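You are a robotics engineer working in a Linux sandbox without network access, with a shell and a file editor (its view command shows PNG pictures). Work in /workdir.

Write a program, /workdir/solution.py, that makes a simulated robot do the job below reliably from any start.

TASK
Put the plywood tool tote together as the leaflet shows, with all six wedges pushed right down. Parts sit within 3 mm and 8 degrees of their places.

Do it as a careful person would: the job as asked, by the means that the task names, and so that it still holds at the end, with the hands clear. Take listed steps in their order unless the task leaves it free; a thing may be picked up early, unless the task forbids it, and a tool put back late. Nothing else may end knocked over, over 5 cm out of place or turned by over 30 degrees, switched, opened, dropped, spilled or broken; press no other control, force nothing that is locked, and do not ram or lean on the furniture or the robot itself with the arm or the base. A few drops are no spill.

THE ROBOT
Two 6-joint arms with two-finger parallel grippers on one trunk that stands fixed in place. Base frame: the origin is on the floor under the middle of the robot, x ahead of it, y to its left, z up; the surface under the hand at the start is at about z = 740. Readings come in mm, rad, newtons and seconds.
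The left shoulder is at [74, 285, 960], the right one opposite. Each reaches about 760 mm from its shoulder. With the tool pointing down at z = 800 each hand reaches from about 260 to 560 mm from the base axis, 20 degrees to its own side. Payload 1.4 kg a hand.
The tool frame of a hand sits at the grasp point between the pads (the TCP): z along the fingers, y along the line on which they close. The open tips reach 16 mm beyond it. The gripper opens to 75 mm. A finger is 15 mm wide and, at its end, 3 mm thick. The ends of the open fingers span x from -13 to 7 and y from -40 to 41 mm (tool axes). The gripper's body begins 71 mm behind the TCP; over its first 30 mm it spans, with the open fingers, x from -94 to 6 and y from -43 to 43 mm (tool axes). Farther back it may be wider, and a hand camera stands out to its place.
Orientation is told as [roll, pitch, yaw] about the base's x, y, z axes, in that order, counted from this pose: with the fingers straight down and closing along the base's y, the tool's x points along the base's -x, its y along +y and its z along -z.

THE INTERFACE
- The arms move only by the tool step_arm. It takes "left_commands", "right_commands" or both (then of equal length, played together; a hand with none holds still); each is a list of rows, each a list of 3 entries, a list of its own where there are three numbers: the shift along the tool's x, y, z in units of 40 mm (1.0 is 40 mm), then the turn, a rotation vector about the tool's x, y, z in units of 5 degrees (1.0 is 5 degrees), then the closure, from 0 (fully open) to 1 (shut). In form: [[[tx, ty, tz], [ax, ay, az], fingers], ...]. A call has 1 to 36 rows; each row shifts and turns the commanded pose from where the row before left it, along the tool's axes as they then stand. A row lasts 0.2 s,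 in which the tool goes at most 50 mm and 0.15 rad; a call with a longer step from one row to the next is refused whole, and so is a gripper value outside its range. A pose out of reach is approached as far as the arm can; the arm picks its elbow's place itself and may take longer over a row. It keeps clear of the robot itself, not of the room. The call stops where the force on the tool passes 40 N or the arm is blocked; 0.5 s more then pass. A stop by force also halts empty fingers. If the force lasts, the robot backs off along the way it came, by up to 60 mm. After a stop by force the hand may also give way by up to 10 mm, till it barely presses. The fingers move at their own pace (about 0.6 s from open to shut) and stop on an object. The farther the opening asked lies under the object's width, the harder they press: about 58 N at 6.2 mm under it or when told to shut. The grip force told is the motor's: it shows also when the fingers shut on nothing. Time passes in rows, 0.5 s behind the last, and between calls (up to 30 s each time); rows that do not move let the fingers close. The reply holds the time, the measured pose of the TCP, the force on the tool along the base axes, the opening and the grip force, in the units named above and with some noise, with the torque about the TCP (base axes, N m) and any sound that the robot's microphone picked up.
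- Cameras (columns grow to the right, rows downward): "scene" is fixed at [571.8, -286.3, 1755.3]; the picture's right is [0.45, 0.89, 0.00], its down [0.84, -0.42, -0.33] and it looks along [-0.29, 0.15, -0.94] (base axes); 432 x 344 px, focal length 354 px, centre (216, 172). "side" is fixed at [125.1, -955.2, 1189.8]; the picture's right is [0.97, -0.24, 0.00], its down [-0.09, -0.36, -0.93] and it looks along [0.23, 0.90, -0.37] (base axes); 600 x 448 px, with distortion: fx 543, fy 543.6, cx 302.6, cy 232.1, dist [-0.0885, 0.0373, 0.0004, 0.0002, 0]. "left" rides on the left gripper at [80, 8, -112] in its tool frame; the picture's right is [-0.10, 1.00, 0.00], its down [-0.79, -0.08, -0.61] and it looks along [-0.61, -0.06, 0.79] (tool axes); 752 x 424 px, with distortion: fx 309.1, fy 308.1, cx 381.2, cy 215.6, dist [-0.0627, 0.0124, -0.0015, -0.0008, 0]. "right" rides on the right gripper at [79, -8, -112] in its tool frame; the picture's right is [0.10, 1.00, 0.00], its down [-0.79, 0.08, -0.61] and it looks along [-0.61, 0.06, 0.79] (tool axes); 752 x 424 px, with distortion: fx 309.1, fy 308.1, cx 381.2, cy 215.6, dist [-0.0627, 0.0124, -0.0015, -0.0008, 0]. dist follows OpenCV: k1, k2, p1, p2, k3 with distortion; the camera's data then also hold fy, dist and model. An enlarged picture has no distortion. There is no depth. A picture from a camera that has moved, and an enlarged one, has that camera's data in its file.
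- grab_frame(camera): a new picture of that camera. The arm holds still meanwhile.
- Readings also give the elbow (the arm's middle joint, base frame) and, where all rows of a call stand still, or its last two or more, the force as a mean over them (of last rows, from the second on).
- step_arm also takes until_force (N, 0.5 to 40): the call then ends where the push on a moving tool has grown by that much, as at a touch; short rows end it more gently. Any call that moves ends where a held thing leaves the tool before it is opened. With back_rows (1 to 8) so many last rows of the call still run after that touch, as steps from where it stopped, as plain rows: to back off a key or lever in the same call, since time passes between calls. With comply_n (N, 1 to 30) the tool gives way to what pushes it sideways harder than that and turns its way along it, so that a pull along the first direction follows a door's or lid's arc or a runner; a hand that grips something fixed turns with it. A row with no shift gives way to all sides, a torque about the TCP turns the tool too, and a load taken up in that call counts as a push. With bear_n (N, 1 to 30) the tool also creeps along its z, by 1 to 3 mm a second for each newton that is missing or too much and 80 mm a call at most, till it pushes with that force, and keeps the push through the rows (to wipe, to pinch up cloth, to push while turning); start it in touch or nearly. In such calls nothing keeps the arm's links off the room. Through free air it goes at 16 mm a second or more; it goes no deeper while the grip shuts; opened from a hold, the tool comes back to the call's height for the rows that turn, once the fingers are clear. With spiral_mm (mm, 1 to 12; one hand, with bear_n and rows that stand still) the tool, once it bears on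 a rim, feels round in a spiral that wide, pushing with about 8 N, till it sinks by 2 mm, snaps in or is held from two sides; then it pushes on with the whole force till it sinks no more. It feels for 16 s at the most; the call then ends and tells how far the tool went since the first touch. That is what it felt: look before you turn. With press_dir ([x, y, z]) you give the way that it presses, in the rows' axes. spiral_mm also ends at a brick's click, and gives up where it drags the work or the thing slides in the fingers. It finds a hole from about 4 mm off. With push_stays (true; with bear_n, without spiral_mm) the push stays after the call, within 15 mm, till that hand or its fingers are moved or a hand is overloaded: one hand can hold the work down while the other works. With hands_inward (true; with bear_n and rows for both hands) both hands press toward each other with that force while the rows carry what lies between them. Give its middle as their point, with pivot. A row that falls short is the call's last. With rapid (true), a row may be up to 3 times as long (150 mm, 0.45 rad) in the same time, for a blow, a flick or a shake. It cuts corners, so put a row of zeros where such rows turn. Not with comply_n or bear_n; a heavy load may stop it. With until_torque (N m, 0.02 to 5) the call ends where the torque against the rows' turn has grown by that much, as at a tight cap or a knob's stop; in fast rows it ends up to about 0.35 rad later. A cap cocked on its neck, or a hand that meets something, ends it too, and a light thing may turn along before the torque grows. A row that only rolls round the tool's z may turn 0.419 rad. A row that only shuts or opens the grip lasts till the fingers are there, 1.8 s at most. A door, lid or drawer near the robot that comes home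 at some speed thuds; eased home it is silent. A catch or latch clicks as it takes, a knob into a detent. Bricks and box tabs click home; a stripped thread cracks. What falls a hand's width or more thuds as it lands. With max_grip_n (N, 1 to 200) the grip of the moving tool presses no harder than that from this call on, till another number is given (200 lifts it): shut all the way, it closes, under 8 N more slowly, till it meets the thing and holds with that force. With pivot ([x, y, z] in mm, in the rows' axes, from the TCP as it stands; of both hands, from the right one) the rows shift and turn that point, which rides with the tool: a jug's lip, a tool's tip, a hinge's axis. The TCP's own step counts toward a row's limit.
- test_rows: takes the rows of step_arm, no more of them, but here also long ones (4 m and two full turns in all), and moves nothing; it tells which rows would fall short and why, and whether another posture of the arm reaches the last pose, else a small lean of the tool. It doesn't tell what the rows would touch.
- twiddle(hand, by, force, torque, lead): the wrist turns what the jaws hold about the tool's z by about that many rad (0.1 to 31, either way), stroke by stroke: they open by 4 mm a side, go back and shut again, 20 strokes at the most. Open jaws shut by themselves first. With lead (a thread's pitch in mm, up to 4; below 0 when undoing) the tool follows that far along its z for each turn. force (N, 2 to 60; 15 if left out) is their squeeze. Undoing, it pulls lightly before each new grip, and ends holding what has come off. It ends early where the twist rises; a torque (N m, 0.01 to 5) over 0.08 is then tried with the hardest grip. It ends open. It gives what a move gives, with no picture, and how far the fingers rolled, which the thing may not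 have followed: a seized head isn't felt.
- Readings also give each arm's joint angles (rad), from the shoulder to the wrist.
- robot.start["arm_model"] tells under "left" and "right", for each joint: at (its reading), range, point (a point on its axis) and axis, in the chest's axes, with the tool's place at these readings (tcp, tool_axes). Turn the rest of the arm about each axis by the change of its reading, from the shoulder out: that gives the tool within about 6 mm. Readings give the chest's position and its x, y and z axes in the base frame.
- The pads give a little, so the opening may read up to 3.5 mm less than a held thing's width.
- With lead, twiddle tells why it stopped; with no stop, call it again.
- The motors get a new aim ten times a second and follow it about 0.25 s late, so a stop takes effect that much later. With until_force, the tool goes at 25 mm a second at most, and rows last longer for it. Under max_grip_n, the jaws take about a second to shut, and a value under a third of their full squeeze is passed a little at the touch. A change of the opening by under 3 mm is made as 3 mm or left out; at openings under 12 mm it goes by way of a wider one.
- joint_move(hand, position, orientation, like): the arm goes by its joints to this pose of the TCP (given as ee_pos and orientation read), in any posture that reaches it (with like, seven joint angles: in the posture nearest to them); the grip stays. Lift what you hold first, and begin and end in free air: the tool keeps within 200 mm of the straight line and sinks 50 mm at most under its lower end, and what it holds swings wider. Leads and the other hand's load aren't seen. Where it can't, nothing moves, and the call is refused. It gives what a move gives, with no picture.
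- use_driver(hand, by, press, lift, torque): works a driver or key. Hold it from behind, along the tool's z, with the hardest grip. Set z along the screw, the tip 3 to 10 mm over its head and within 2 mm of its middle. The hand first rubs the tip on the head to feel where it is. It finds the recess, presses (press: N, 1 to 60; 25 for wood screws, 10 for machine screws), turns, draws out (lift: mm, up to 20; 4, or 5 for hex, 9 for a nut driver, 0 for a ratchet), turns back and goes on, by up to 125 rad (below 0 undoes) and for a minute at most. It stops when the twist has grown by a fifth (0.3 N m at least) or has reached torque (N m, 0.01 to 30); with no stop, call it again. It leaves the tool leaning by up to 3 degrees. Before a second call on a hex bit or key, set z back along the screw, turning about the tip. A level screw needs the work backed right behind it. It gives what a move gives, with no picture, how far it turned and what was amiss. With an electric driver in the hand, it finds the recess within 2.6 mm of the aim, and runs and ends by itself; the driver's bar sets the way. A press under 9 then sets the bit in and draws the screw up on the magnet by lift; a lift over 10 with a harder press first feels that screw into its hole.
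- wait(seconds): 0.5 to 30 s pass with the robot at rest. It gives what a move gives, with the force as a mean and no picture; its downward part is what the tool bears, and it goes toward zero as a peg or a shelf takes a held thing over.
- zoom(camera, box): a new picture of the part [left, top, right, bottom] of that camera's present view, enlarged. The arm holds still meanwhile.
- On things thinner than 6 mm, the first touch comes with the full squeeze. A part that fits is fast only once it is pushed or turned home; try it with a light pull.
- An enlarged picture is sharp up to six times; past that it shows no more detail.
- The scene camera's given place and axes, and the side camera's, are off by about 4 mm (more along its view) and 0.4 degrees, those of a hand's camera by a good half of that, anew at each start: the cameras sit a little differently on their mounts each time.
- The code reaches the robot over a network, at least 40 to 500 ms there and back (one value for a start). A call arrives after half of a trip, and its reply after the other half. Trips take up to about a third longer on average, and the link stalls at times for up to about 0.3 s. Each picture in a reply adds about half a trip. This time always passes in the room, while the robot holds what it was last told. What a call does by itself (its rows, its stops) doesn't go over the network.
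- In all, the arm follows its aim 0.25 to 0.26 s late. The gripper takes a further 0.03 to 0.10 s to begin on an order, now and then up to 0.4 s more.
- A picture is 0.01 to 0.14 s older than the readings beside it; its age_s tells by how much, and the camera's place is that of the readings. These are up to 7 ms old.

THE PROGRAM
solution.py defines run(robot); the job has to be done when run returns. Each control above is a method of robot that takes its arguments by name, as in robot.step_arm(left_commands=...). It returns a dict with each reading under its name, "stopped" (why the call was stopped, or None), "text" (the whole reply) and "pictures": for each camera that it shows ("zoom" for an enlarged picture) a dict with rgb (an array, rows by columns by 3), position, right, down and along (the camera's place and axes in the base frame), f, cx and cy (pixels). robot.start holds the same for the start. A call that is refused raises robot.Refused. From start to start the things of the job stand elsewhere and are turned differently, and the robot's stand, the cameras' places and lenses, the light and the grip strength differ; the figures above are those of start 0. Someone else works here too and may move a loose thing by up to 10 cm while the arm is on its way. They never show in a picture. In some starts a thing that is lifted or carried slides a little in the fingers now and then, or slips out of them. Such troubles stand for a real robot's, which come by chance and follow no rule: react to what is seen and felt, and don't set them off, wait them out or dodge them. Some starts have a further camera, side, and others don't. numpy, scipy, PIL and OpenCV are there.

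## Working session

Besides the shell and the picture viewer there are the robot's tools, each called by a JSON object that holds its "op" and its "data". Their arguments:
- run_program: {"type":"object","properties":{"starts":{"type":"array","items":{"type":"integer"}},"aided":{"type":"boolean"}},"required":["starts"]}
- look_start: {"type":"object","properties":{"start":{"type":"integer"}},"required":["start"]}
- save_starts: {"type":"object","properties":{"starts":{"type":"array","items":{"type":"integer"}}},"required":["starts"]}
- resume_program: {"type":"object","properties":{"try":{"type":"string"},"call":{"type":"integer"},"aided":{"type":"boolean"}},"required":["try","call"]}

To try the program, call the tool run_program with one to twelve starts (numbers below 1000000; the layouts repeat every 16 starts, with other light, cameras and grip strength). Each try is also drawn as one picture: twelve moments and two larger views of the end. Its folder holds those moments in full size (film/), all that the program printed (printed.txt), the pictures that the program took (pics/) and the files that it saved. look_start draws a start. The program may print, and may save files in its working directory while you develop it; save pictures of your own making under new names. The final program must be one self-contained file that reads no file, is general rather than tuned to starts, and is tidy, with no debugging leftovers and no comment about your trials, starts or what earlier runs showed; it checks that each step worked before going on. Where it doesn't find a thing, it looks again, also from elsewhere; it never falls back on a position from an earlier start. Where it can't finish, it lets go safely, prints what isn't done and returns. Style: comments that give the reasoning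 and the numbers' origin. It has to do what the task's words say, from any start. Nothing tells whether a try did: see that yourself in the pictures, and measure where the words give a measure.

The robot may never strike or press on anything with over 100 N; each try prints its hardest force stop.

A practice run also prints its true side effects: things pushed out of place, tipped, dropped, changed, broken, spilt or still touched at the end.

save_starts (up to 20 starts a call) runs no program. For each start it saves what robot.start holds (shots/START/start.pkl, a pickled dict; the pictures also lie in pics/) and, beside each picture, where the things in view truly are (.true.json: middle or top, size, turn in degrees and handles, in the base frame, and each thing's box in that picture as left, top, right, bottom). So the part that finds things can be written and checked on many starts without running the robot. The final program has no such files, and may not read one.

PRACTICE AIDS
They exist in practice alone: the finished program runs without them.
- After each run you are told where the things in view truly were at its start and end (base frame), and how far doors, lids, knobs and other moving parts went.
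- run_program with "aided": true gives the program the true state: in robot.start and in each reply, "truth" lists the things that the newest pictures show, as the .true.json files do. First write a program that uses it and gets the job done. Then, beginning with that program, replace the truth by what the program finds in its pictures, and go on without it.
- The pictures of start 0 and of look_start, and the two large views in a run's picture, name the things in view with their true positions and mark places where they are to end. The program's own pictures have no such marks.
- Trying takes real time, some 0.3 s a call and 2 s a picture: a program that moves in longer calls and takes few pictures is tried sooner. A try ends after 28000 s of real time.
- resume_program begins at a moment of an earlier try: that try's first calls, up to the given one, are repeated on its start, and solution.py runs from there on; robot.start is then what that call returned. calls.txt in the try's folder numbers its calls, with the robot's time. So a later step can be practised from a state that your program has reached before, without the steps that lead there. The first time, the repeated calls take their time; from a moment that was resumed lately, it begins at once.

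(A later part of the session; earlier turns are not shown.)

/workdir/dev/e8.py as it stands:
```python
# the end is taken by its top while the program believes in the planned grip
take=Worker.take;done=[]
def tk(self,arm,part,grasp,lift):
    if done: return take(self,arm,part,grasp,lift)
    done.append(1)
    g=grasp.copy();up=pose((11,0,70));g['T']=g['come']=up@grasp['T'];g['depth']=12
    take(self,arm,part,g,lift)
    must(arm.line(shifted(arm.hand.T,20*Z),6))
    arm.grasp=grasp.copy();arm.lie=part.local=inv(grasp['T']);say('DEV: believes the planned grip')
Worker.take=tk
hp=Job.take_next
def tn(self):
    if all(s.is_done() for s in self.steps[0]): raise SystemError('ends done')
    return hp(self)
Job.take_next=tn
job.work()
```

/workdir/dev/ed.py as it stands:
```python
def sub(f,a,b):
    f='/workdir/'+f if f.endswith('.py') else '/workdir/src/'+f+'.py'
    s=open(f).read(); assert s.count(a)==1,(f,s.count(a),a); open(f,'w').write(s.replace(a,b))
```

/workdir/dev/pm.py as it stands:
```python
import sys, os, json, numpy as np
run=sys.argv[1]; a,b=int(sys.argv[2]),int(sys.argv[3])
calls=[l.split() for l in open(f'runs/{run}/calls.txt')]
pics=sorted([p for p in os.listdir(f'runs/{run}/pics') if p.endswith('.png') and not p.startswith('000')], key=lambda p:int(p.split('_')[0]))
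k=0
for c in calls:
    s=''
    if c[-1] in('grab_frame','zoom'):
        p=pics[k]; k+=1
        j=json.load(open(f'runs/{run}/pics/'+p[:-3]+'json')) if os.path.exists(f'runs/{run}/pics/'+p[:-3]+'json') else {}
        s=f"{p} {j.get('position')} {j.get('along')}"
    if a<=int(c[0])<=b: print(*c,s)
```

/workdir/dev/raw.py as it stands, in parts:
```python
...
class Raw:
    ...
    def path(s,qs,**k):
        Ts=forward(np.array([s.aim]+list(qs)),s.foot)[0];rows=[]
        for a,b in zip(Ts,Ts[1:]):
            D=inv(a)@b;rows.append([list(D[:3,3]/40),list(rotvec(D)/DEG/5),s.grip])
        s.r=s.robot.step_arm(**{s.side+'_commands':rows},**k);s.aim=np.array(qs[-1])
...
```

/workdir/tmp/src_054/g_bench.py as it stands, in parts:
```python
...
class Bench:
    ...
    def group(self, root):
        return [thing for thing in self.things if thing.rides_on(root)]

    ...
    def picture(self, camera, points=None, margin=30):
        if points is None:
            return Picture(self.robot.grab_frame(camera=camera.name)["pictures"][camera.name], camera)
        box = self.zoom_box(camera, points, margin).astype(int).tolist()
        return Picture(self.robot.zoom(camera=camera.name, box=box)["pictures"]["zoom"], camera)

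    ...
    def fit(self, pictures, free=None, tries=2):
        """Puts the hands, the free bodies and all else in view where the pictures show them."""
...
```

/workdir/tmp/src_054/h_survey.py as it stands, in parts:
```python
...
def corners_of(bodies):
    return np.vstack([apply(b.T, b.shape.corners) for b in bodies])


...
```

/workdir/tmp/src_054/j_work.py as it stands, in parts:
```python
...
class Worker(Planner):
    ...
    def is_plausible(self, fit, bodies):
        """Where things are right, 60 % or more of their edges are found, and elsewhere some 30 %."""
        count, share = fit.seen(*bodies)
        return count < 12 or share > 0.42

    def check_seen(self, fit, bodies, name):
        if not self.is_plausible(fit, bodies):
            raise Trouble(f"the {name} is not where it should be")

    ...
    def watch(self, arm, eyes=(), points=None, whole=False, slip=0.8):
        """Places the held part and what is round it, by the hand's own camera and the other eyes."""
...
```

```bash
cd /workdir && grep -n "check_seen" src/*.py; sed -n 74,330p src/j_work.py
```

```text
src/j_work.py:53:    def check_seen(self, fit, bodies, name):
src/j_work.py:273:                self.check_seen(fit, self.group(seat.on), seat.on.name)
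src/j_work.py:363:            self.check_seen(fit, [part], part.name)
src/j_work.py:364:            self.check_seen(fit, self.group(way.on), way.on.name)
src/k_job.py:209:        self.check_seen(self.watch(arm), [part], part.name)
        basis = loose((slip, 0.3, slip), (0.6, 1.5 * slip, 0.7), arm.hand.T, tips - part.T[:3, 3])
        return np.hstack([basis, loose(0, (2 * slip, 0, 0), part.T)]) if arm.holds_by_edges() else basis

    def watch(self, arm, eyes=(), points=None, whole=False, slip=0.8):
        """Places the held part and what is round it, by the hand's own camera and the other eyes."""
        part, meant = arm.held, arm.grasp["T"]
        if not arm.has_hold():
            raise Trouble(f"the {part.name} has slipped out")
        off = difference(inv(arm.lie @ meant), np.eye(4))
        local = arm.lie if part.shape is BAR else inv(meant @ twisted(np.eye(4), off * IN_PLANE))
        pictures = self.views(arm, part, eyes, points, whole, self.picture)
        # It may have slid down between the pads, or swung about the fingertips.
        down, wide = unit(arm.hand.T[2, :3] * (-1, 0, -1)), self.in_hand(arm, 5)
        slides = np.r_[0, np.arange(12, max(arm.grasp["depth"], 45), 10)]
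        moves = [np.r_[mm * down, 0, 0, 0] for mm in slides] + [np.r_[0, 0, 0, Y * a * DEG] for a in (-45, -22, 22, 45)]
        starts = [local] + [inv(meant)] * int(norm(off[:3]) > 8)        # an earlier slide may have been misjudged
        guesses = [(twisted(start, move, FINGERTIP * Z), wide) for start in starts for move in moves]
        fit = self.place(pictures, part, [(local, self.in_hand(arm, slip))] + guesses)
        # The hand's own camera gives the same picture each time, with the same error in depth, which mustn't add up.
        moved = norm(apply(part.local, part.shape.corners) - apply(local, part.shape.corners), axis=1).max()
        if eyes or moved > 2:
            arm.lie = part.local
        arm.has_slid = not eyes and (arm.has_slid or moved > 8)
        say("     in hand", (difference(inv(part.local @ meant), np.eye(4)) / SHIFT_TURN).round(1), fit.seen(part))
        return fit

    def examine(self, arm):
        """A hand's own camera sees a panel edge on, and may miss that it has slid. So the other looks from aside."""
        part, other = arm.held, arm.other
        points = np.vstack([corners_of([part]), corners_of([part]) - 40 * Z])

        def cost():
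            view = self.imagined(other.camera)
            aside = abs(unit(other.camera.T[:3, 3] - points.mean(0)) @ arm.hand.T[:3, 1])
            seen = self.count_seen(view, part) / len(part.shape.edge)
            return -4 * aside * seen - 0.2 * min(len(self.in_view([view])), 3)

        bodies, q = self.obstacles(other), None
        if not other.held:
            self.ready(other, other.opening)
            q = self.best_of(other, self.viewpoints(other, points.mean(0), 220, 400, 5),
                             lambda qs: self.room(other, qs, bodies) > 25, cost)
        corners = q is not None and self.route(other, q, bodies)
        if corners:
            self.go_by(other, corners)
        eye = other.camera if corners else self.scene
        fit = self.watch(arm, [eye], points, True, 2)
        if part.shape in HOLDER_SLOTS and not fit.agrees([part], 25, 0.55):
            self.seek_in_hand(arm, [fit.pictures[0], self.picture(eye)])
        if corners:
            self.park(other)

    def seek_in_hand(self, arm, pictures):
        """Places a panel that hangs by any part of it, at any angle. The last picture is the one from aside."""
        part, wide = arm.held, self.in_hand(arm, 3)
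        places = [inv(arm.hand.T) @ T for T in places_in_plane(pictures[-1], part, 1.5 * part.shape.radius)]
        self.place(pictures, part, [(local, wide) for local in [part.local] + places])
        arm.lie = part.local
        say("     sought in hand", (difference(inv(part.local @ arm.grasp["T"]), np.eye(4)) / SHIFT_TURN).round(1))

    def inspect(self, arm, part, seat, eyes=()):
        """Places a part that has been let go, as it was left or in its seat. Returns whether it is right in."""
        way = seat.facing(part)
        if arm is None:
            arm = max(self.arms, key=lambda a: a.sign * part.T[1, 3] - 1000 * bool(a.held))
            self.hand_view(arm, apply(part.T, part.shape.outline), 150 + part.shape.radius)
        gap = min(norm(way.at()[:3, 3] - part.T[:3, 3]), 20)
        along = max(gap / 3, 3 * (seat.kind in ("end", "bar")))     # these may slide
        basis = loose(1 + np.abs(way.direction()) * along, 1.5 + gap / 3)
        points = self.focus(way, part, 0)
        if sum(self.count_seen(p, part) for p in self.views(arm, part, eyes, points, False, self.imagined)) < 20:
            self.hand_view(arm, apply(part.T, part.shape.outline), 150)
        pictures = self.views(arm, part, eyes, points, False, self.picture)
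        seated = way.local if part.parent else way.at()
        fit = self.place(pictures, part, [(part.local, basis), (seated, loose(1, 1.5))])
        short, beside = offsets(part, way)
        say("   left at", short.round(1), (beside @ way.on.T[:3, :3]).round(1).tolist(),
            (difference(part.T, way.at())[3:] @ way.on.T[:3, :3] / DEG).round(1), fit.seen(part))
        if not fit.agrees([part], 10, 0.42):
            self.lose(part)
            raise Trouble(f"the {part.name} hasn't stayed where it was put")
        # One picture tells badly how high it stands.
        if seat.kind in ("table", "rest", "holder") and short.max() < 9:
            part.T = twisted(way.at(), difference(part.T, way.at()) * FLAT)
        # Well within the task's 3 mm and 8 degrees; a wedge has to be down to what a picture can tell.
        least, most = (-3, 1.0) if part.shape is WEDGE else (-1.3, 1.3) if seat.kind == "bar" else (-3, 1.8)
        return (least < short.min() and short.max() < most and
                norm(beside, axis=1).max() < 2.8 and norm(difference(part.T, way.at())[3:]) < 6 * DEG)

    def focus(self, way, part, gate):
        """What an enlarged picture has to show of the part and its seat."""
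        keys = np.vstack([apply(way.at(short), way.keys) for short in (gate - 16, gate + 10)])
        return np.vstack([keys - 40 * Z, keys + 25 * Z]) if part.shape is BAR else np.vstack([keys, corners_of([part])])

    # Taking

    def make_room(self, arm, hands):
        """Sends the other arm away if it is near any of these poses."""
        angles = np.array([arm.angles(T) for T in hands])
        if not arm.other.busy and self.room(arm, angles, arm.other.bodies, table=False).min() < 28:
            self.park(arm.other)

    def withdraw(self, arm):
        """Takes the hand out of a tight place, by the way that was noted on going in."""
        way_out, arm.way_out, arm.busy = arm.way_out, None, False
        if way_out is not None:
            if arm.push.any():
                arm.relax()
            must(arm.line(way_out, 10, 0.5))

    def close_on(self, arm, part, grasp):
        """Brings the open fingers round the part, by sight, and shuts them."""
        def hand(back=0.0):
            return backed(part.T @ grasp["come"], back)

        def slip():
            return inv(hand(back)) @ arm.hand.T

        def miss():
            return np.abs((apply(slip(), FINGERTIP * Z) - FINGERTIP * Z) / (2.0, 1.5, 2.5)).max()

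        self.ready(arm, grasp["span"] + grasp["gape"])
        arm.grasp = grasp.copy()
        arm.grasp["T"], arm.grasp["width"] = grasp["come"], grasp["span"]
        arm.failures.append(hand())     # till it has worked
        self.make_room(arm, [hand(), hand(grasp["depth"])])
        self.travel(arm, arm.angles(hand(grasp["depth"] + HOVER)))
        self.sight(arm, part, True)
        if self.rate_taking(arm, part, np.array([grasp]), 1.0)[0] == np.inf:
            raise Trouble(f"the {part.name} can't be taken as planned")
        arm.way_out = hand(grasp["depth"] + HOVER)
        must(arm.line(hand(grasp["depth"] + 3), 15, 1.0, 3))
        self.sight(arm, part, False)
        # Fingers that enter slots are lined up first.
        for back in [grasp["depth"] + 3, 0] if grasp["gape"] < 10 else [0]:
            for _ in range(2):
                must(arm.settle(hand(back), miss))
                self.sight(arm, part, False)
                say("take miss", round(miss(), 2), difference(slip(), np.eye(4)) / SHIFT_TURN)
                if miss() < 1.2:
                    break
        arm.lie = inv(grasp["come"] @ twisted(np.eye(4), difference(slip(), np.eye(4)) * IN_PLANE))
        arm.set_opening(0)
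        say("gap", arm.gap)
        if part.shape is BAR:
            arm.follow_roll()
        if not arm.has_hold():
            arm.set_opening(grasp["span"] + grasp["gape"])
            self.doubted.add(part)
            raise Trouble(f"the fingers have missed the {part.name}")
        arm.failures.pop()

    @contextlib.contextmanager
    def handling(self, arm, part, grasp):
        """Takes hold of a part of the tote, and lets go whatever happens, since it must not be lifted."""
        self.close_on(arm, part, grasp)
        try:
            yield
        finally:
            self.release(arm)

    def take(self, arm, part, grasp, lift):
        self.close_on(arm, part, grasp)
        part.parent, part.local, part.home = arm.hand, arm.lie, None
        arm.held, arm.way_out, arm.has_slid = part, None, False
        if lift:
            must(arm.line(shifted(arm.hand.T, lift * Z), 6, 0.6))
        self.watch(arm, slip=1.0 if grasp["span"] == grasp["width"] else 2.0)

    # Setting in

    def best_way(self, arm, seat):
        """The way into the seat that suits the part as it really lies in the hand, or None."""
        grasp = np.array([arm.grasp])
        grasp["T"], grasp["span"] = inv(arm.held.local), grasp["width"] + 4 * arm.holds_by_edges()
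        for allow in (0.0, 1.0):
            best = (np.inf, None)
            for way in seat.ways():
                if way.cost < best[0]:
                    best = min(best, (self.rate_seating(arm, arm.held, way, grasp, allow)[0], way), key=lambda b: b[0])
            if best[1]:
                return best[1]
        return None

    def bring(self, arm, seat):
        """Carries the held part to just before its seat, with a look from higher up on the way in case
        someone has moved things. Returns the way in, or None if there is none with this grip."""
        def waiting(way, up):
            return shifted(way.at(way.depth + 15), up * Z + (1 + up / 20) * way.aside()) @ inv(arm.held.local)

        way = self.best_way(arm, seat)
        if way is None or seat.part is arm.held:        # the latter is in its seat already, but not right in
            return way
        self.make_room(arm, [waiting(way, 0), way.at(way.left) @ inv(arm.held.local)])
        for up in (60, 85, 40):
            q = arm.reach(waiting(way, up), 2)
            if spare(q) > 0 and self.room(arm, q, self.obstacles(arm, other=False))[0] > 15:
                self.travel(arm, q)
                fit = self.watch(arm, whole=True)
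                self.check_seen(fit, self.group(seat.on), seat.on.name)
                if arm.held.shape is not WEDGE and (arm.has_slid or not fit.agrees([arm.held], 25, 0.66)):
                    self.examine(arm)
                way = self.best_way(arm, seat)
                break
        if way:
            self.travel(arm, arm.angles(waiting(way, 0)))
            arm.way_out = waiting(way, 0)
        return way

    def footholds(self, arm, margin):
        """Angles that have the shut fingertips 18 mm over the floor, between its feet. Room between
        the ends is scarce, so the poses with the best margin(angles) are varied over a few rounds."""
        low, high = np.array([(-np.pi, 0, -np.pi, -60, -48), (np.pi, 60 * DEG, np.pi, 60, 48)])
        numbers = self.random.uniform(low, high, (1500, 5))
        for _ in range(4):
            azimuth, lean, spin, x, y = numbers.T
            T = np.tile(np.eye(4), (len(x), 1, 1))
            T[:, :3, :3] = Rotation.from_euler("ZYZ", np.c_[azimuth, np.pi - lean, spin]).as_matrix()
            T[:, :3, 3] = apply(self.floor.T, np.c_[x, y, np.full(len(x), DECK_Z + 18)])
            q = arm.reach(backed(T, FINGERTIP))
            able = spare(q) > 10 * DEG
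            if not able.any():
                return q[able]
            q, margins = q[able], margin(q[able])
            best = numbers[able][np.argsort(-np.minimum(margins, 4))[:40]]
            numbers = np.repeat(best, 8, 0) + self.random.normal(0, 0.04 * (high - low), (8 * len(best), 5))
            numbers = np.clip(numbers, low - (9, 0, 9, 0, 0), high + (9, 0, 9, 0, 0))       # the two turns have no end
        return q

    def helper_for(self, arm, way, gate):
        """Brings the other hand to where its camera best shows how the held part meets the gate. For an end
        it also holds the floor down, which is too light to stay put. Returns the further cameras to use."""
        part, other, holds = arm.held, arm.other, way.kind == "end"
        across = np.eye(3) - 0.7 * np.outer(way.direction(), way.direction())

        def doubt():
            pictures = self.views(arm, part, [other.camera], self.focus(way, part, gate), True, self.imagined)
            shown = self.in_view(pictures)
            fit = Fit(pictures, shown, self.hiders(), self.freedoms(pictures, shown, {part: self.in_hand(arm, 2)}), 0)
            spreads = fit.doubt_between(part, way.on, apply(part.T, way.keys), fit.foreseen())
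            return np.sqrt(np.linalg.eigvalsh(across @ spreads @ across).max())

        def margin(qs):
            centres, radii = other.balls(qs, other.opening)
            apart = clearance(centres, radii, ghosts, 50, table=False).min(1)
            return np.minimum(clearance(centres, radii, bodies).min(1) - (11 if holds else 25), (apart - 30) / 2)

        if way.kind not in ("end", "side", "divider", "bar", "wedge"):     # the other seats are roomy
            return []
        ghosts = []     # the working arm all along its way
        for short in np.linspace(way.left, gate + 15, 2 + int(gate / 80)):
            arm.show(arm.angles(way.at(short) @ inv(part.local)))
            ghosts += [Body("", body.shape, body.T) for body in arm.bodies + [part]]
        arm.show(arm.q, arm.aim - arm.q)
        self.ready(other, 0 if holds else 75)
        bodies, middle = self.obstacles(other), self.focus(way, part, gate).mean(0)
        options = self.footholds(other, margin) if holds else self.viewpoints(other, middle, 200, 460, 15)
```

```bash
cd /workdir && python dev/pm.py 054_start411 390 700 | grep grab_frame | cut -c1-140
```

```text
392 615.5 s grab_frame 433_right.png [450.5, -191.0, 843.2] [0.2288, -0.9714, -0.0627]
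394 617.8 s grab_frame 435_right.png [454.0, -214.6, 817.3] [0.2343, -0.9708, -0.0506]
396 620.3 s grab_frame 437_right.png [452.7, -215.4, 816.3] [0.2271, -0.9725, -0.0527]
398 622.9 s grab_frame 439_right.png [455.9, -226.7, 807.5] [0.2301, -0.9717, -0.0523]
401 626.7 s grab_frame 442_right.png [455.1, -226.1, 835.8] [0.232, -0.9712, -0.0537]
404 634.6 s grab_frame 446_right.png [425.0, -14.4, 969.7] [0.9944, 0.0914, -0.0523]
406 638.4 s grab_frame 448_right.png [424.6, -14.6, 968.9] [0.9943, 0.0921, -0.0537]
411 649.6 s grab_frame 453_scene.png [671.1, -56.9, 1796.3] [-0.2364, 0.0084, -0.9716]
418 655.2 s grab_frame 460_right.png [415.0, -18.2, 965.5] [0.989, 0.1236, -0.0805]
420 662.1 s grab_frame 462_right.png [415.3, -18.2, 965.5] [0.9892, 0.1229, -0.0797]
425 674.2 s grab_frame 467_scene.png [671.1, -56.9, 1796.3] [-0.2364, 0.0084, -0.9716]
432 678.4 s grab_frame 474_right.png [470.0, -280.3, 903.9] [0.2329, -0.9708, -0.0582]
434 679.9 s grab_frame 476_right.png [469.3, -280.7, 844.7] [0.2295, -0.9714, -0.0611]
438 687.0 s grab_frame 480_right.png [463.0, -280.1, 824.1] [0.2371, -0.9701, -0.0512]
440 689.5 s grab_frame 482_right.png [464.2, -279.6, 826.0] [0.2328, -0.9712, -0.0506]
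442 692.0 s grab_frame 484_right.png [467.8, -279.4, 818.2] [0.2377, -0.9701, -0.0494]
444 694.5 s grab_frame 486_right.png [465.2, -279.2, 806.8] [0.2339, -0.9709, -0.0517]
448 698.5 s grab_frame 490_right.png [459.4, -261.8, 817.8] [0.2321, -0.9712, -0.0545]
451 702.6 s grab_frame 493_right.png [467.9, -245.2, 844.5] [0.2184, -0.9748, -0.0443]
453 704.9 s grab_frame 495_right.png [467.6, -269.6, 821.2] [0.2062, -0.9771, -0.0512]
456 709.5 s grab_frame 498_right.png [466.4, -269.1, 816.0] [0.216, -0.9746, -0.0581]
458 712.2 s grab_frame 501_right.png [468.1, -279.4, 806.4] [0.2186, -0.9741, -0.0585]
461 716.0 s grab_frame 504_right.png [466.5, -279.1, 836.3] [0.2182, -0.9738, -0.0642]
463 720.0 s grab_frame 506_right.png [421.8, -19.7, 964.2] [0.9938, 0.0845, -0.0725]
465 726.0 s grab_frame 508_right.png [421.9, -19.3, 964.4] [0.9938, 0.0854, -0.0716]
470 737.2 s grab_frame 513_scene.png [671.1, -56.9, 1796.3] [-0.2364, 0.0084, -0.9716]
477 742.8 s grab_frame 520_right.png [419.1, -15.4, 964.1] [0.991, 0.1096, -0.0774]
479 750.3 s grab_frame 522_right.png [419.3, -15.2, 964.1] [0.991, 0.1098, -0.0766]
484 763.3 s grab_frame 527_scene.png [671.1, -56.9, 1796.3] [-0.2364, 0.0084, -0.9716]
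492 770.3 s grab_frame 535_left.png [449.3, 83.7, 1054.0] [0.3446, 0.3894, -0.8542]
495 773.5 s grab_frame 538_right.png [468.4, -279.4, 903.5] [0.2266, -0.9719, -0.0636]
497 775.0 s grab_frame 540_right.png [470.1, -278.9, 842.9] [0.2204, -0.9733, -0.063]
499 777.6 s grab_frame 542_right.png [466.6, -279.0, 825.4] [0.2268, -0.9725, -0.053]
501 780.1 s grab_frame 544_right.png [466.2, -278.2, 815.3] [0.2297, -0.9714, -0.0598]
503 782.4 s grab_frame 546_right.png [464.3, -277.7, 804.5] [0.2337, -0.9711, -0.0474]
507 786.1 s grab_frame 550_right.png [459.9, -255.6, 813.7] [0.2305, -0.9718, -0.0505]
509 788.0 s grab_frame 552_right.png [458.1, -244.5, 827.2] [0.2199, -0.974, -0.0558]
511 790.1 s grab_frame 554_right.png [469.1, -264.8, 816.4] [0.227, -0.9723, -0.0553]
515 797.0 s grab_frame 558_right.png [465.0, -267.7, 816.1] [0.2191, -0.9736, -0.0631]
517 799.7 s grab_frame 560_right.png [467.5, -279.6, 810.4] [0.218, -0.9738, -0.0641]
520 803.5 s grab_frame 563_right.png [466.9, -279.9, 840.3] [0.2167, -0.9738, -0.069]
523 810.5 s grab_frame 567_right.png [423.4, -11.3, 966.0] [0.9941, 0.0875, -0.0646]
525 814.2 s grab_frame 569_right.png [423.4, -11.3, 965.9] [0.9941, 0.0874, -0.0647]
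530 825.6 s grab_frame 574_scene.png [671.1, -56.9, 1796.3] [-0.2364, 0.0084, -0.9716]
537 831.3 s grab_frame 581_right.png [420.7, -16.0, 969.3] [0.9903, 0.1044, -0.0912]
539 839.6 s grab_frame 583_right.png [421.0, -15.6, 969.5] [0.9904, 0.1047, -0.0898]
544 853.4 s grab_frame 588_scene.png [671.1, -56.9, 1796.3] [-0.2364, 0.0084, -0.9716]
551 857.7 s grab_frame 595_right.png [470.8, -277.9, 906.4] [0.2212, -0.973, -0.065]
553 859.3 s grab_frame 597_right.png [470.8, -277.7, 845.7] [0.2173, -0.9741, -0.0626]
557 866.5 s grab_frame 601_right.png [467.1, -279.7, 826.6] [0.2214, -0.9739, -0.0508]
559 869.0 s grab_frame 603_right.png [468.8, -279.5, 816.1] [0.217, -0.9749, -0.0506]
561 871.3 s grab_frame 605_right.png [465.2, -280.4, 808.8] [0.2328, -0.9711, -0.0527]
563 873.5 s grab_frame 607_right.png [464.3, -279.2, 806.3] [0.2341, -0.9714, -0.04]
567 877.2 s grab_frame 611_right.png [457.9, -260.1, 817.3] [0.2339, -0.9713, -0.0434]
570 881.1 s grab_frame 614_right.png [460.6, -241.6, 842.1] [0.2431, -0.9681, -0.0607]
572 883.4 s grab_frame 616_right.png [462.5, -268.0, 818.3] [0.2406, -0.9693, -0.0499]
576 890.4 s grab_frame 620_right.png [459.9, -269.7, 815.8] [0.2388, -0.9695, -0.055]
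580 897.5 s grab_frame 624_right.png [462.8, -278.8, 807.0] [0.2414, -0.9686, -0.0598]
583 901.3 s grab_frame 628_right.png [462.8, -277.7, 837.5] [0.2369, -0.9695, -0.0634]
585 905.2 s grab_frame 630_right.png [420.4, -17.1, 963.4] [0.9928, 0.0928, -0.0754]
588 915.2 s grab_frame 633_right.png [421.1, -16.0, 964.0] [0.993, 0.0941, -0.0718]
593 929.7 s grab_frame 638_scene.png [671.1, -56.9, 1796.3] [-0.2364, 0.0084, -0.9716]
600 935.4 s grab_frame 645_right.png [418.3, -17.4, 966.1] [0.9896, 0.1164, -0.0851]
602 943.0 s grab_frame 647_right.png [418.5, -17.0, 966.3] [0.9897, 0.1167, -0.0837]
607 955.8 s grab_frame 652_scene.png [671.1, -56.9, 1796.3] [-0.2364, 0.0084, -0.9716]
614 960.1 s grab_frame 659_right.png [469.4, -277.9, 902.8] [0.2405, -0.9688, -0.0608]
616 961.6 s grab_frame 661_right.png [467.9, -277.8, 840.4] [0.2365, -0.97, -0.0554]
619 966.5 s grab_frame 664_right.png [463.8, -277.9, 824.1] [0.241, -0.9691, -0.0523]
623 973.4 s grab_frame 668_right.png [463.8, -279.5, 825.8] [0.2377, -0.9697, -0.0558]
625 975.9 s grab_frame 670_right.png [466.1, -281.1, 820.2] [0.2395, -0.97, -0.0415]
628 982.6 s grab_frame 673_right.png [456.7, -277.1, 814.6] [0.2343, -0.9693, -0.0736]
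630 984.9 s grab_frame 675_right.png [461.1, -277.2, 806.7] [0.2388, -0.9693, -0.0588]
634 988.9 s grab_frame 679_right.png [454.5, -257.2, 818.3] [0.2357, -0.9698, -0.0632]
637 992.6 s grab_frame 682_right.png [461.1, -236.1, 843.7] [0.2378, -0.9691, -0.0648]
639 994.9 s grab_frame 684_right.png [464.4, -262.9, 819.0] [0.2217, -0.9738, -0.0519]
641 997.4 s grab_frame 686_right.png [462.1, -262.9, 816.9] [0.2145, -0.9752, -0.0545]
644 1002.3 s grab_frame 689_right.png [465.2, -276.3, 807.3] [0.2151, -0.9749, -0.0559]
647 1006.1 s grab_frame 692_right.png [461.8, -275.3, 833.7] [0.2188, -0.974, -0.0586]
649 1010.0 s grab_frame 695_right.png [421.2, -18.6, 960.4] [0.9938, 0.0803, -0.0767]
652 1019.3 s grab_frame 698_left.png [582.6, 384.7, 994.1] [0.135, -0.9908, 0.0029]
653 1019.8 s grab_frame 699_right.png [425.9, -14.5, 908.3] [0.9949, 0.0856, -0.0536]
657 1025.4 s grab_frame 703_right.png [421.3, -13.3, 893.1] [0.9919, 0.0945, -0.0851]
660 1028.5 s grab_frame 706_right.png [421.9, -10.2, 884.6] [0.9935, 0.0948, -0.0627]
664 1036.0 s grab_frame 710_right.png [417.6, -16.4, 877.7] [0.991, 0.0905, -0.0982]
667 1039.2 s grab_frame 713_right.png [419.7, -11.6, 867.0] [0.9938, 0.0738, -0.0829]
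670 1042.3 s grab_frame 716_right.png [419.5, -11.0, 857.6] [0.9943, 0.0762, -0.0746]
673 1045.9 s grab_frame 719_right.png [416.8, -11.5, 836.5] [0.993, 0.0785, -0.0885]
678 1050.3 s grab_frame 724_right.png [399.7, -12.5, 848.1] [0.9935, 0.0728, -0.0869]
682 1056.4 s grab_frame 728_left.png [316.6, 318.7, 906.7] [0.897, -0.1377, -0.42]
684 1058.7 s grab_frame 730_left.png [332.2, 315.7, 880.8] [0.8966, -0.1331, -0.4223]
688 1066.5 s grab_frame 735_left.png [354.0, 312.2, 840.5] [0.8945, -0.1264, -0.4287]
691 1070.0 s grab_frame 738_left.png [353.1, 311.4, 869.7] [0.8935, -0.1189, -0.4331]
695 1081.7 s grab_frame 742_left.png [458.9, 135.1, 1002.6] [-0.0528, -0.9114, -0.4082]
698 1086.9 s grab_frame 745_right.png [315.7, -186.6, 1108.6] [0.6596, 0.4065, -0.6323]
699 1087.4 s grab_frame 746_left.png [460.6, 133.1, 947.4] [-0.054, -0.9104, -0.4102]
```

```bash
cd /workdir && sed -n 330,475p src/j_work.py; cat mont.py
```

```text
        options = self.footholds(other, margin) if holds else self.viewpoints(other, middle, 200, 460, 15)
        q = self.best_of(other, options, lambda qs: margin(qs) > 0, lambda: 8 * doubt(), 20)
        if q is None:
            say("no helper")
            self.park(other)
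            return [self.scene]
        self.travel(other, q)
        self.fit([self.picture(other.camera)], tries=3)
        say("doubt with other", doubt())
        if holds:
            height = apply(inv(self.floor.T), apply(other.hand.T, FINGERTIP * Z))[2] - DECK_Z
            other.busy, other.way_out = True, shifted(other.hand.T, 8 * Z)
            down = shifted(other.hand.T, -height * Z)
            must(other.line(down, 6))
            must(other.line(down, force=-14 * Z, shake=0.5, calm=3))
        return [other.camera]

    def feed(self, arm, way):
        """Lines the held part up before each gate, eases it through, and pushes it home.
        Returns the further cameras used."""
        part = arm.held
        up = 4.0 * (way.kind == "end")      # an end is lined up clear of the table, where nothing drags it
        lead = 3.5 * (way.kind in ("end", "bar"))       # a tongue may still stick on its chamfer

        def hand(short, aside=0.0 * Z):
            return shifted(way.at(short), aside) @ inv(part.local)

        def miss():
            beside = offsets(part, way, up)[1] * (1, 1, 0.3 if up else 1)
            return norm(beside, axis=1).max() / (1.6 if part.shape in (BAR, END) else 1.2)

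        def look(gate, whole=False):
            fit = self.watch(arm, eyes, self.focus(way, part, gate), whole)
            self.check_seen(fit, [part], part.name)
            self.check_seen(fit, self.group(way.on), way.on.name)
            short = offsets(part, way)[0]
            arm.way_out = shifted(arm.hand.T, way.aside() - max(way.depth + 18 - short.min(), 0) * way.direction())
            say("   at", short.round(1), (offsets(part, way)[1] @ way.on.T[:3, :3]).round(1).tolist(),
                (difference(part.T, way.at())[3:] @ way.on.T[:3, :3] / DEG).round(1), "bias", (arm.bias / DEG).round(1))
            return short.max()

        def push(short, newtons, aside=0.0 * Z, pace=4):
            point = apply(way.at(short), way.keys).mean(0)
            must(arm.line(hand(short, aside), pace, 1.0, 3, newtons * way.direction() - 3 * Z * bool(up), point))

        def passes(gate):
            for _ in range(3):
                must(arm.settle(hand(gate + 5.5, up * Z), miss))
                look(gate)
                if miss() < 1:
                    break
            if up:
                must(arm.line(hand(gate + 7, -1.5 * Z), 3, 0.8, 2))
                push(gate + 7, 0)
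                push(gate - 14, 4)
            else:
                push(gate - lead - 7, 0, pace=3)
            aside = np.zeros(3)
            for radius in (2.5, 3.5, 5):
                if look(gate) < gate - lead - 2.5:
                    return True
                if way.on is self.bar and self.bar.home[0, 3] * np.sign(way.local[0, 3]) < -2.5:
                    raise Trouble("the bar has slid, and the end covers its hole")
                # It has met the rim. Pressed on lightly, it is slid toward the opening and round it.
                aside = np.clip(aside + offsets(part, way)[1].mean(0), -6, 6)
                push(gate - lead - 1, 2.5, aside)
                must(arm.stir(way.direction(), radius))
                say("   stirred", radius, aside.round(1))
            return look(gate) < gate - lead - 2.5

        arm.busy = True
        gates = [gate for gate in way.gates if way.left + 3 < gate < offsets(part, way)[0].max() + 6]
        eyes = self.helper_for(arm, way, (gates + [0])[0])
        look((gates + [0])[0], True)
        for gate in gates:
            if way.kind == "bar" and gate != gates[0]:
                # Borne on the window's sill, the bar adds more to the tote's hold on the table than to its drag.
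                for short in np.linspace(gates[0] - 15, gate + 20, 5)[1:]:
                    must(arm.line(hand(short, -3 * Z), 8, 0.8, 1))
                    if look(gates[0]) > short + 20:
                        raise Trouble("the bar drags the tote along")
                eyes = self.helper_for(arm, way, gate)
                look(gate)
            if not any(passes(gate) for _ in range(3)):
                raise Trouble(f"the {part.name} doesn't go in")
        # A hard push that meets nothing makes the soft arm swerve, so a wedge is first lowered freely.
        # One in the bar then also draws that back to the middle.
        for _ in range(3 * (way.kind == "wedge")):
            push(way.left + 1, 0, -self.floor.T[:3, 0] * (self.bar.home[0, 3] if way.on is self.bar else 0))
            look(0)
            if way.on is not self.bar or abs(self.bar.home[0, 3]) < 1:
                break
        beyond = 0.0
        for newtons in [0] if way.left else way.pushes:
            push(way.left - beyond, newtons)
            short = look(0)
            if (-0.8 if part.shape is BAR else -np.inf) < short < 0.8:
                break
            beyond += short * (part.shape is BAR)       # it has no stop, and friction holds it back
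        arm.relax()
        if way.depth and short > way.gates[-1] - 2.5:
            raise Trouble(f"the {part.name} isn't far enough in to be let go")
        return eyes

    def release(self, arm):
        arm.held, arm.way_out = None, backed(arm.hand.T, arm.grasp["depth"] + 15)
        arm.set_opening(arm.grasp["width"] + arm.grasp["gape"])
        self.withdraw(arm)

    def press(self, part, seat, newtons):
        """Presses the middle of the part's top down with shut fingertips. Returns the arm that did, if one can."""
        way, top = seat.facing(part), np.array([0, 0, part.shape.high[2]])
        turns = self.downward(900, 50)[:, :3, :3]
        # Leaning fingertips touch with the lowest side of their 12 x 6 mm end.
        touch = np.c_[np.tanh(-4 * turns[:, 2, :2]) * (5, 2.5) - (0.7, 0), np.full(len(turns), FINGERTIP)]

        def hands(T, up):
            poses = np.tile(np.eye(4), (len(turns), 1, 1))
            poses[:, :3, :3], poses[:, :3, 3] = turns, apply(T, top) + up * Z - (turns @ touch[..., None])[..., 0]
            return poses

        costs = []
        for arm in self.arms:
            stages = [(hands(way.at(), 3), 0.0), (hands(part.T, 25), 0.0)]
            costs.append(self.rate(arm, stages, self.obstacles(arm, [part], other=False), 0.3) +
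                         3 * (1 + turns[:, 2, 2]) + 0.1 * np.nan_to_num(travel_time(arm.reach(stages[1][0]), arm.q)))
        which, k = np.unravel_index(np.argmin(costs), (2, len(turns)))
        if costs[which][k] == np.inf:
            return None
        arm = self.arms[which]
        say("PRESS", arm.side, newtons, "lean", round(angle_between(turns[k, :, 2], -Z) / DEG), round(costs[which][k], 1))
        self.ready(arm, 0)
        self.make_room(arm, [hands(part.T, 0)[k]])
        self.travel(arm, arm.angles(hands(part.T, 25)[k]))
        self.inspect(arm, part, seat)
        arm.way_out, over = hands(part.T, 30)[k], hands(part.T, 5)[k]
        must(arm.settle(over, lambda: norm((arm.hand.T @ (*touch[k], 1) - over @ (*touch[k], 1))[:2]) / 1.5))
        must(arm.line(hands(part.T, 0)[k], 3, 0.8))
        # On a part that is stuck, each mm more adds 0.6 N.
        goal = way.at(max(offsets(part, way)[0].mean() - 15, 0))
        for force in (2, newtons):
            must(arm.line(hands(goal, 0)[k], 4, 0.8, 3, -force * Z, apply(goal, top)))
        self.withdraw(arm)
        return arm


import sys
from PIL import Image, ImageDraw
def mont(files, out, cols=2, scale=1.0, label=True):
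    ims=[Image.open(f).convert('RGB') for f in files]
    ims=[im.resize((int(im.width*scale),int(im.height*scale)),Image.LANCZOS) for im in ims]
    w=max(i.width for i in ims);h=max(i.height for i in ims)
    rows=(len(ims)+cols-1)//cols
    M=Image.new('RGB',(w*cols,h*rows))
    for k,im in enumerate(ims):
        if label: ImageDraw.Draw(im).text((3,3),files[k].split('/')[-1],fill=(0,255,0))
        M.paste(im,((k%cols)*w,(k//cols)*h))
    M.save(out)
if __name__=='__main__':
    mont(sys.argv[4:],sys.argv[1],int(sys.argv[2]),float(sys.argv[3]))
```

```bash
cd /workdir && P=runs/054_start411/pics && python mont.py tmp/m411.png 3 0.62 $P/446_right.png $P/448_right.png $P/460_right.png $P/506_right.png $P/567_right.png $P/630_right.png $P/695_right.png $P/699_right.png $P/449_zoom.png $P/453_scene.png $P/652_scene.png $P/000_scene.png
```

```text
(no output)
```

View /workdir/tmp/m411.png

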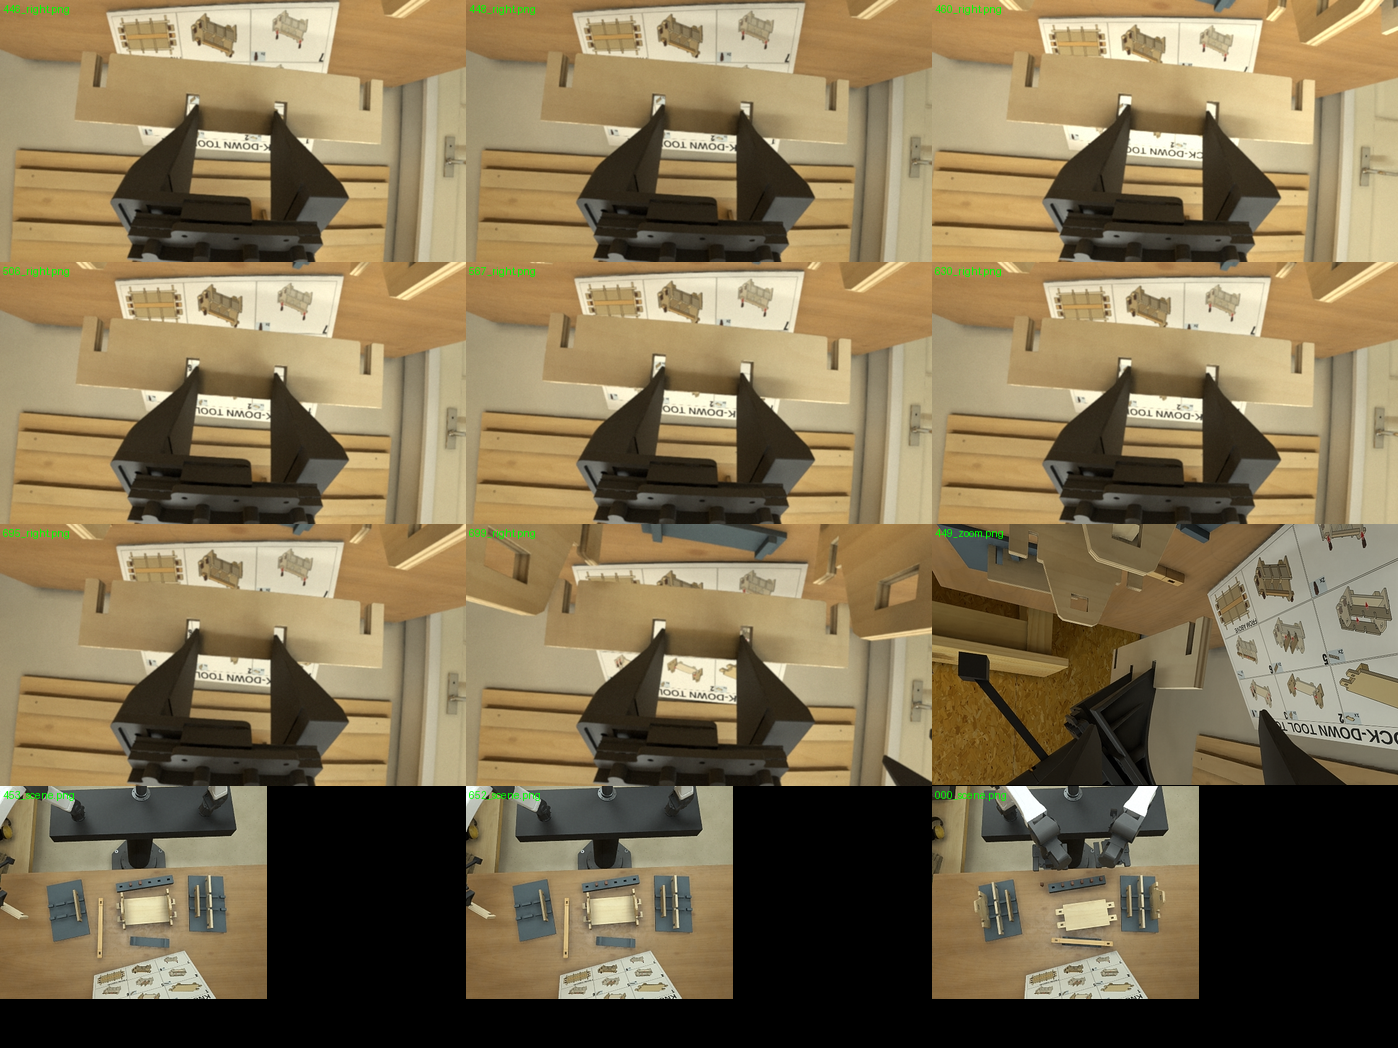

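```bash
cd /workdir && sed -n 1,32p src/j_work.py; grep -n "def fit" -A42 src/g_bench.py; grep -n "def picture" -A32 src/g_bench.py; grep -n "def seen" -A16 src/c_fit.py
```

```text
# ---------------------------------------------------------------------------
# Taking a part and setting it in
# ---------------------------------------------------------------------------

IN_PLANE = np.array([1, 0, 1, 0, 1, 0])     # the pads square a part up; only these ways can it lie off between them


def offsets(part, way, up=0.0):
    """How far the part's key points lie short of their seat, and how they lie beside the way there."""
    gaps = apply(way.at(), way.keys) + up * Z - apply(part.T, way.keys)
    short = gaps @ way.direction()
    return short, gaps - np.outer(short, way.direction())


def is_pinched(part):
    """Whether a part that rides on a hand reaches in between its pads."""
    pads = np.array([(x, 0, z) for x in (-6, 0, 5) for z in (FINGERTIP, 8, 0, -10)])
    return part.shape.distance(apply(inv(part.local), pads)).min() < 1


class Worker(Planner):
    # Seeing the part

    def views(self, arm, part, eyes, points, whole, get):
        """Pictures for placing a part: a wedge needs an enlarged one, the other parts fill the view as it is."""
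        pictures = [get(arm.camera)] if whole or part.shape is not WEDGE else []
        if part.shape is WEDGE:
            pictures.append(get(arm.camera, corners_of([part]), 32))
        return pictures + [get(eye, points, 45) for eye in eyes]

    def place(self, pictures, part, guesses):
        """Fits all that is in view. The part has few edges beside the rest, so it also gets a search of its own
106:    def fit(self, pictures, free=None, tries=2):
107-        """Puts the hands, the free bodies and all else in view where the pictures show them."""
108-        shown, free = self.in_view(pictures), free or {}
109-        if not shown:
110-            raise Trouble("nothing known is in view")
111-        for part in shown:
112-            if part.home is not None and part not in free:
113-                part.local = part.home
114-        bases = self.freedoms(pictures, shown, free)
115-        fit = Fit(pictures, shown, self.hiders(), bases, tries)
116-        pushed = {root: self.pushed_to(fit, root) for root in bases if root in self.things and root.parent is None}
117-        if any(T is not None for T in pushed.values()):
118-            fit.undo()
119-            for root, T in pushed.items():
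120-                root.T = root.T if T is None else T
121-            fit = Fit(pictures, shown, self.hiders(), bases, tries)
122-        for arm in self.arms:
123-            if arm.hand in bases:
124-                arm.learn(bases[arm.hand], *fit.result(arm.hand))
125-        bar = self.bar
126-        if bar in shown and bar.home is not None and bar not in free and fit.result(bar)[1][0, 0] < 0.25 ** 2:
127-            bar.home = shifted(bar.home, X * (bar.local - bar.home)[0, 3])      # its slide is seen clearly
128-        if fit.agrees(shown, 100, 0.65):        # a fit that is good as a whole also shows what has gone from its place
129-            self.doubted |= {t for t in shown if fit.seen(t)[0] >= 25 and fit.seen(t)[1] < 0.35}
130-            self.doubted -= {t for t in shown if fit.agrees([t], 25, 0.6)}
131-        return fit
132-
133-    def pushed_to(self, fit, root):
134-        """Where a thing is, if the fit found few of its edges and clearly more are found up to 30 mm away.
135-        A few edges, or far ones, also fit in wrong places, so the new place has to be fixed to about a mm."""
136-        group = [thing for thing in fit.shown if thing.rides_on(root)]
137-        count, share = fit.seen(*group)
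138-        if count < 25 or share > 0.7:
139-            return None
140-        wider = Fit(fit.pictures, group, self.hiders(), {root: on_table(11, 25 if root.shape is WEDGE else 4)}, 4)
141-        T = root.T
142-        wider.undo()
143-        sure = np.prod(wider.seen(*group)) > count * share + 15 and np.diag(wider.spread)[:2].max() < 0.11 ** 2
144-        return T if sure and wider.agrees(group, 25, max(share + 0.15, 0.62)) else None
145-
146-    # Moving
147-
148-    def obstacles(self, arm, but=(), other=True):
72:    def picture(self, camera, points=None, margin=30):
73-        if points is None:
74-            return Picture(self.robot.grab_frame(camera=camera.name)["pictures"][camera.name], camera)
75-        box = self.zoom_box(camera, points, margin).astype(int).tolist()
76-        return Picture(self.robot.zoom(camera=camera.name, box=box)["pictures"]["zoom"], camera)
77-
78-    def imagined(self, camera, points=None, margin=30):
79-        lens = self.lenses[camera.name]
80-        if points is not None:
81-            box = self.zoom_box(camera, points, margin)
82-            times = lens["size"][0] / (box[2] - box[0])
83-            lens = {"f": lens["f"] * times, "cx": (lens["cx"] - box[0]) * times, "cy": (lens["cy"] - box[1]) * times,
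84-                    "size": lens["size"]}
85-        return Picture(lens, camera)
86-
87-    def in_view(self, pictures):
88-        return [thing for thing in self.things if thing.shape is not LEAFLET and any(
89-            p.within(*p.project(apply(thing.T, thing.shape.outline))).sum() > 3 for p in pictures)]
90-
91-    def count_seen(self, picture, body):
92-        """How many of the body's edge points the picture should show."""
93-        return len(Fit([picture], [body], self.hiders(), {}, 0)._points(picture)[0])
94-
95-    def freedoms(self, pictures, shown, free):
96-        """Besides the free bodies, the hands are loose, the tote's parts have their play, and
97-        the things on the table are a little loose even where nothing has moved them."""
98-        # One that isn't level leans on something, and is loose all ways.
99-        bases = {t: on_table(1.5, 0.75) if np.abs(t.T[2, :3]).max() > 1 - 1e-9 else loose(1.5, 1.0)
100-                 for t in self.things if t.parent is None and any(s.rides_on(t) for s in shown)}
101-        bases.update({t: loose(*PLAY[t.shape], t.T) for t in shown if t.home is not None})
102-        bases.update({a.hand: a.looseness() for a in self.arms
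103-                      if a.held in shown or any(p.camera is a.camera for p in pictures)})
104-        return {**bases, **free}
260:    def seen(self, *bodies):
261-        """How many of the bodies' edge points are in view, and the share of them that lie on an edge."""
262-        theirs = self.support[np.isin(self.hits, [k for k, body in enumerate(self.shown) if body in bodies])]
263-        return len(theirs), float((theirs > 0.25).mean()) if len(theirs) else 0.0
264-
265-    def agrees(self, bodies, least, share):
266-        count, found = self.seen(*bodies)
267-        return count >= least and found >= share
268-
269-
```

```bash
cd /workdir && for r in 400 403 410; do echo == $r; cat runs/054_start$r/printed.txt; grep -n "stopped\|left the" runs/054_start$r/calls.txt | head; done; ls runs/054_start400; cat dev/cfg.py; cat dev/stub.py
```

```text
== 400
Hitch: stopped in row 14 (right hand): the held thing left the tool; the commanded pose is now the measured one.
The tote is together and all six wedges are down.
== 403
Hitch: the wedge is not where it should be.
Hitch: the wedge is not where it should be.
The tote is together and all six wedges are down.
== 410
Hitch: stopped in row 6 (right hand): the held thing left the tool; the commanded pose is now the measured one.
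The tote is together and all six wedges are down.
calls.txt
film
film.png
pics
printed.txt
solution.py
OV='keep'
TROUBLES=4
DROP={}
RESUME='/workdir/runs/049_start324/ck_264.pkl'
EXP='/workdir/dev/e8.py'
import os
os.environ['OPENBLAS_NUM_THREADS']=os.environ['OMP_NUM_THREADS']='1'
import sys; sys.path.insert(0,'/workdir/dev')
import drive
def run(robot): drive.run(robot)
```

```bash
cd /workdir && grep -n "def group" -A4 src/*.py; grep -n "def corners_of" -A4 src/*.py; python - <<'EOF'
import sys; sys.path.insert(0,'dev')
from ed import sub
sub('src/j_work.py','''                fit = self.watch(arm, whole=True)
                self.check_seen(fit, self.group(seat.on), seat.on.name)
''','''                fit, group = self.watch(arm, whole=True), self.group(seat.on)
                if not self.is_plausible(fit, group):       # a level hand's camera has only a corner of it in view
                    above = self.picture(self.scene, corners_of(group + [arm.held]), 45)
                    self.check_seen(self.fit(fit.pictures + [above], tries=3), group, seat.on.name)
''')
EOF
sed -n 258,284p src/j_work.py; grep -n "self.pictures" src/c_fit.py | head -4
```

```text
src/g_bench.py:56:    def group(self, root):
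src/g_bench.py-57-        return [thing for thing in self.things if thing.rides_on(root)]
src/g_bench.py-58-
src/g_bench.py-59-    def hiders(self):
src/g_bench.py-60-        return self.things + [self.trunk] + self.arms[0].bodies + self.arms[1].bodies
src/h_survey.py:11:def corners_of(bodies):
src/h_survey.py-12-    return np.vstack([apply(b.T, b.shape.corners) for b in bodies])
src/h_survey.py-13-
src/h_survey.py-14-
src/h_survey.py-15-class Survey(Bench):
    def bring(self, arm, seat):
        """Carries the held part to just before its seat, with a look from higher up on the way in case
        someone has moved things. Returns the way in, or None if there is none with this grip."""
        def waiting(way, up):
            return shifted(way.at(way.depth + 15), up * Z + (1 + up / 20) * way.aside()) @ inv(arm.held.local)

        way = self.best_way(arm, seat)
        if way is None or seat.part is arm.held:        # the latter is in its seat already, but not right in
            return way
        self.make_room(arm, [waiting(way, 0), way.at(way.left) @ inv(arm.held.local)])
        for up in (60, 85, 40):
            q = arm.reach(waiting(way, up), 2)
            if spare(q) > 0 and self.room(arm, q, self.obstacles(arm, other=False))[0] > 15:
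                self.travel(arm, q)
                fit, group = self.watch(arm, whole=True), self.group(seat.on)
                if not self.is_plausible(fit, group):       # a level hand's camera has only a corner of it in view
                    above = self.picture(self.scene, corners_of(group + [arm.held]), 45)
                    self.check_seen(self.fit(fit.pictures + [above], tries=3), group, seat.on.name)
                if arm.held.shape is not WEDGE and (arm.has_slid or not fit.agrees([arm.held], 25, 0.66)):
                    self.examine(arm)
                way = self.best_way(arm, seat)
                break
        if way:
            self.travel(arm, arm.angles(waiting(way, 0)))
            arm.way_out = waiting(way, 0)
        return way

100:        self.pictures, self.shown, self.hiding = pictures, shown, hiding
174:        for picture in self.pictures:
247:        for picture in self.pictures:
```

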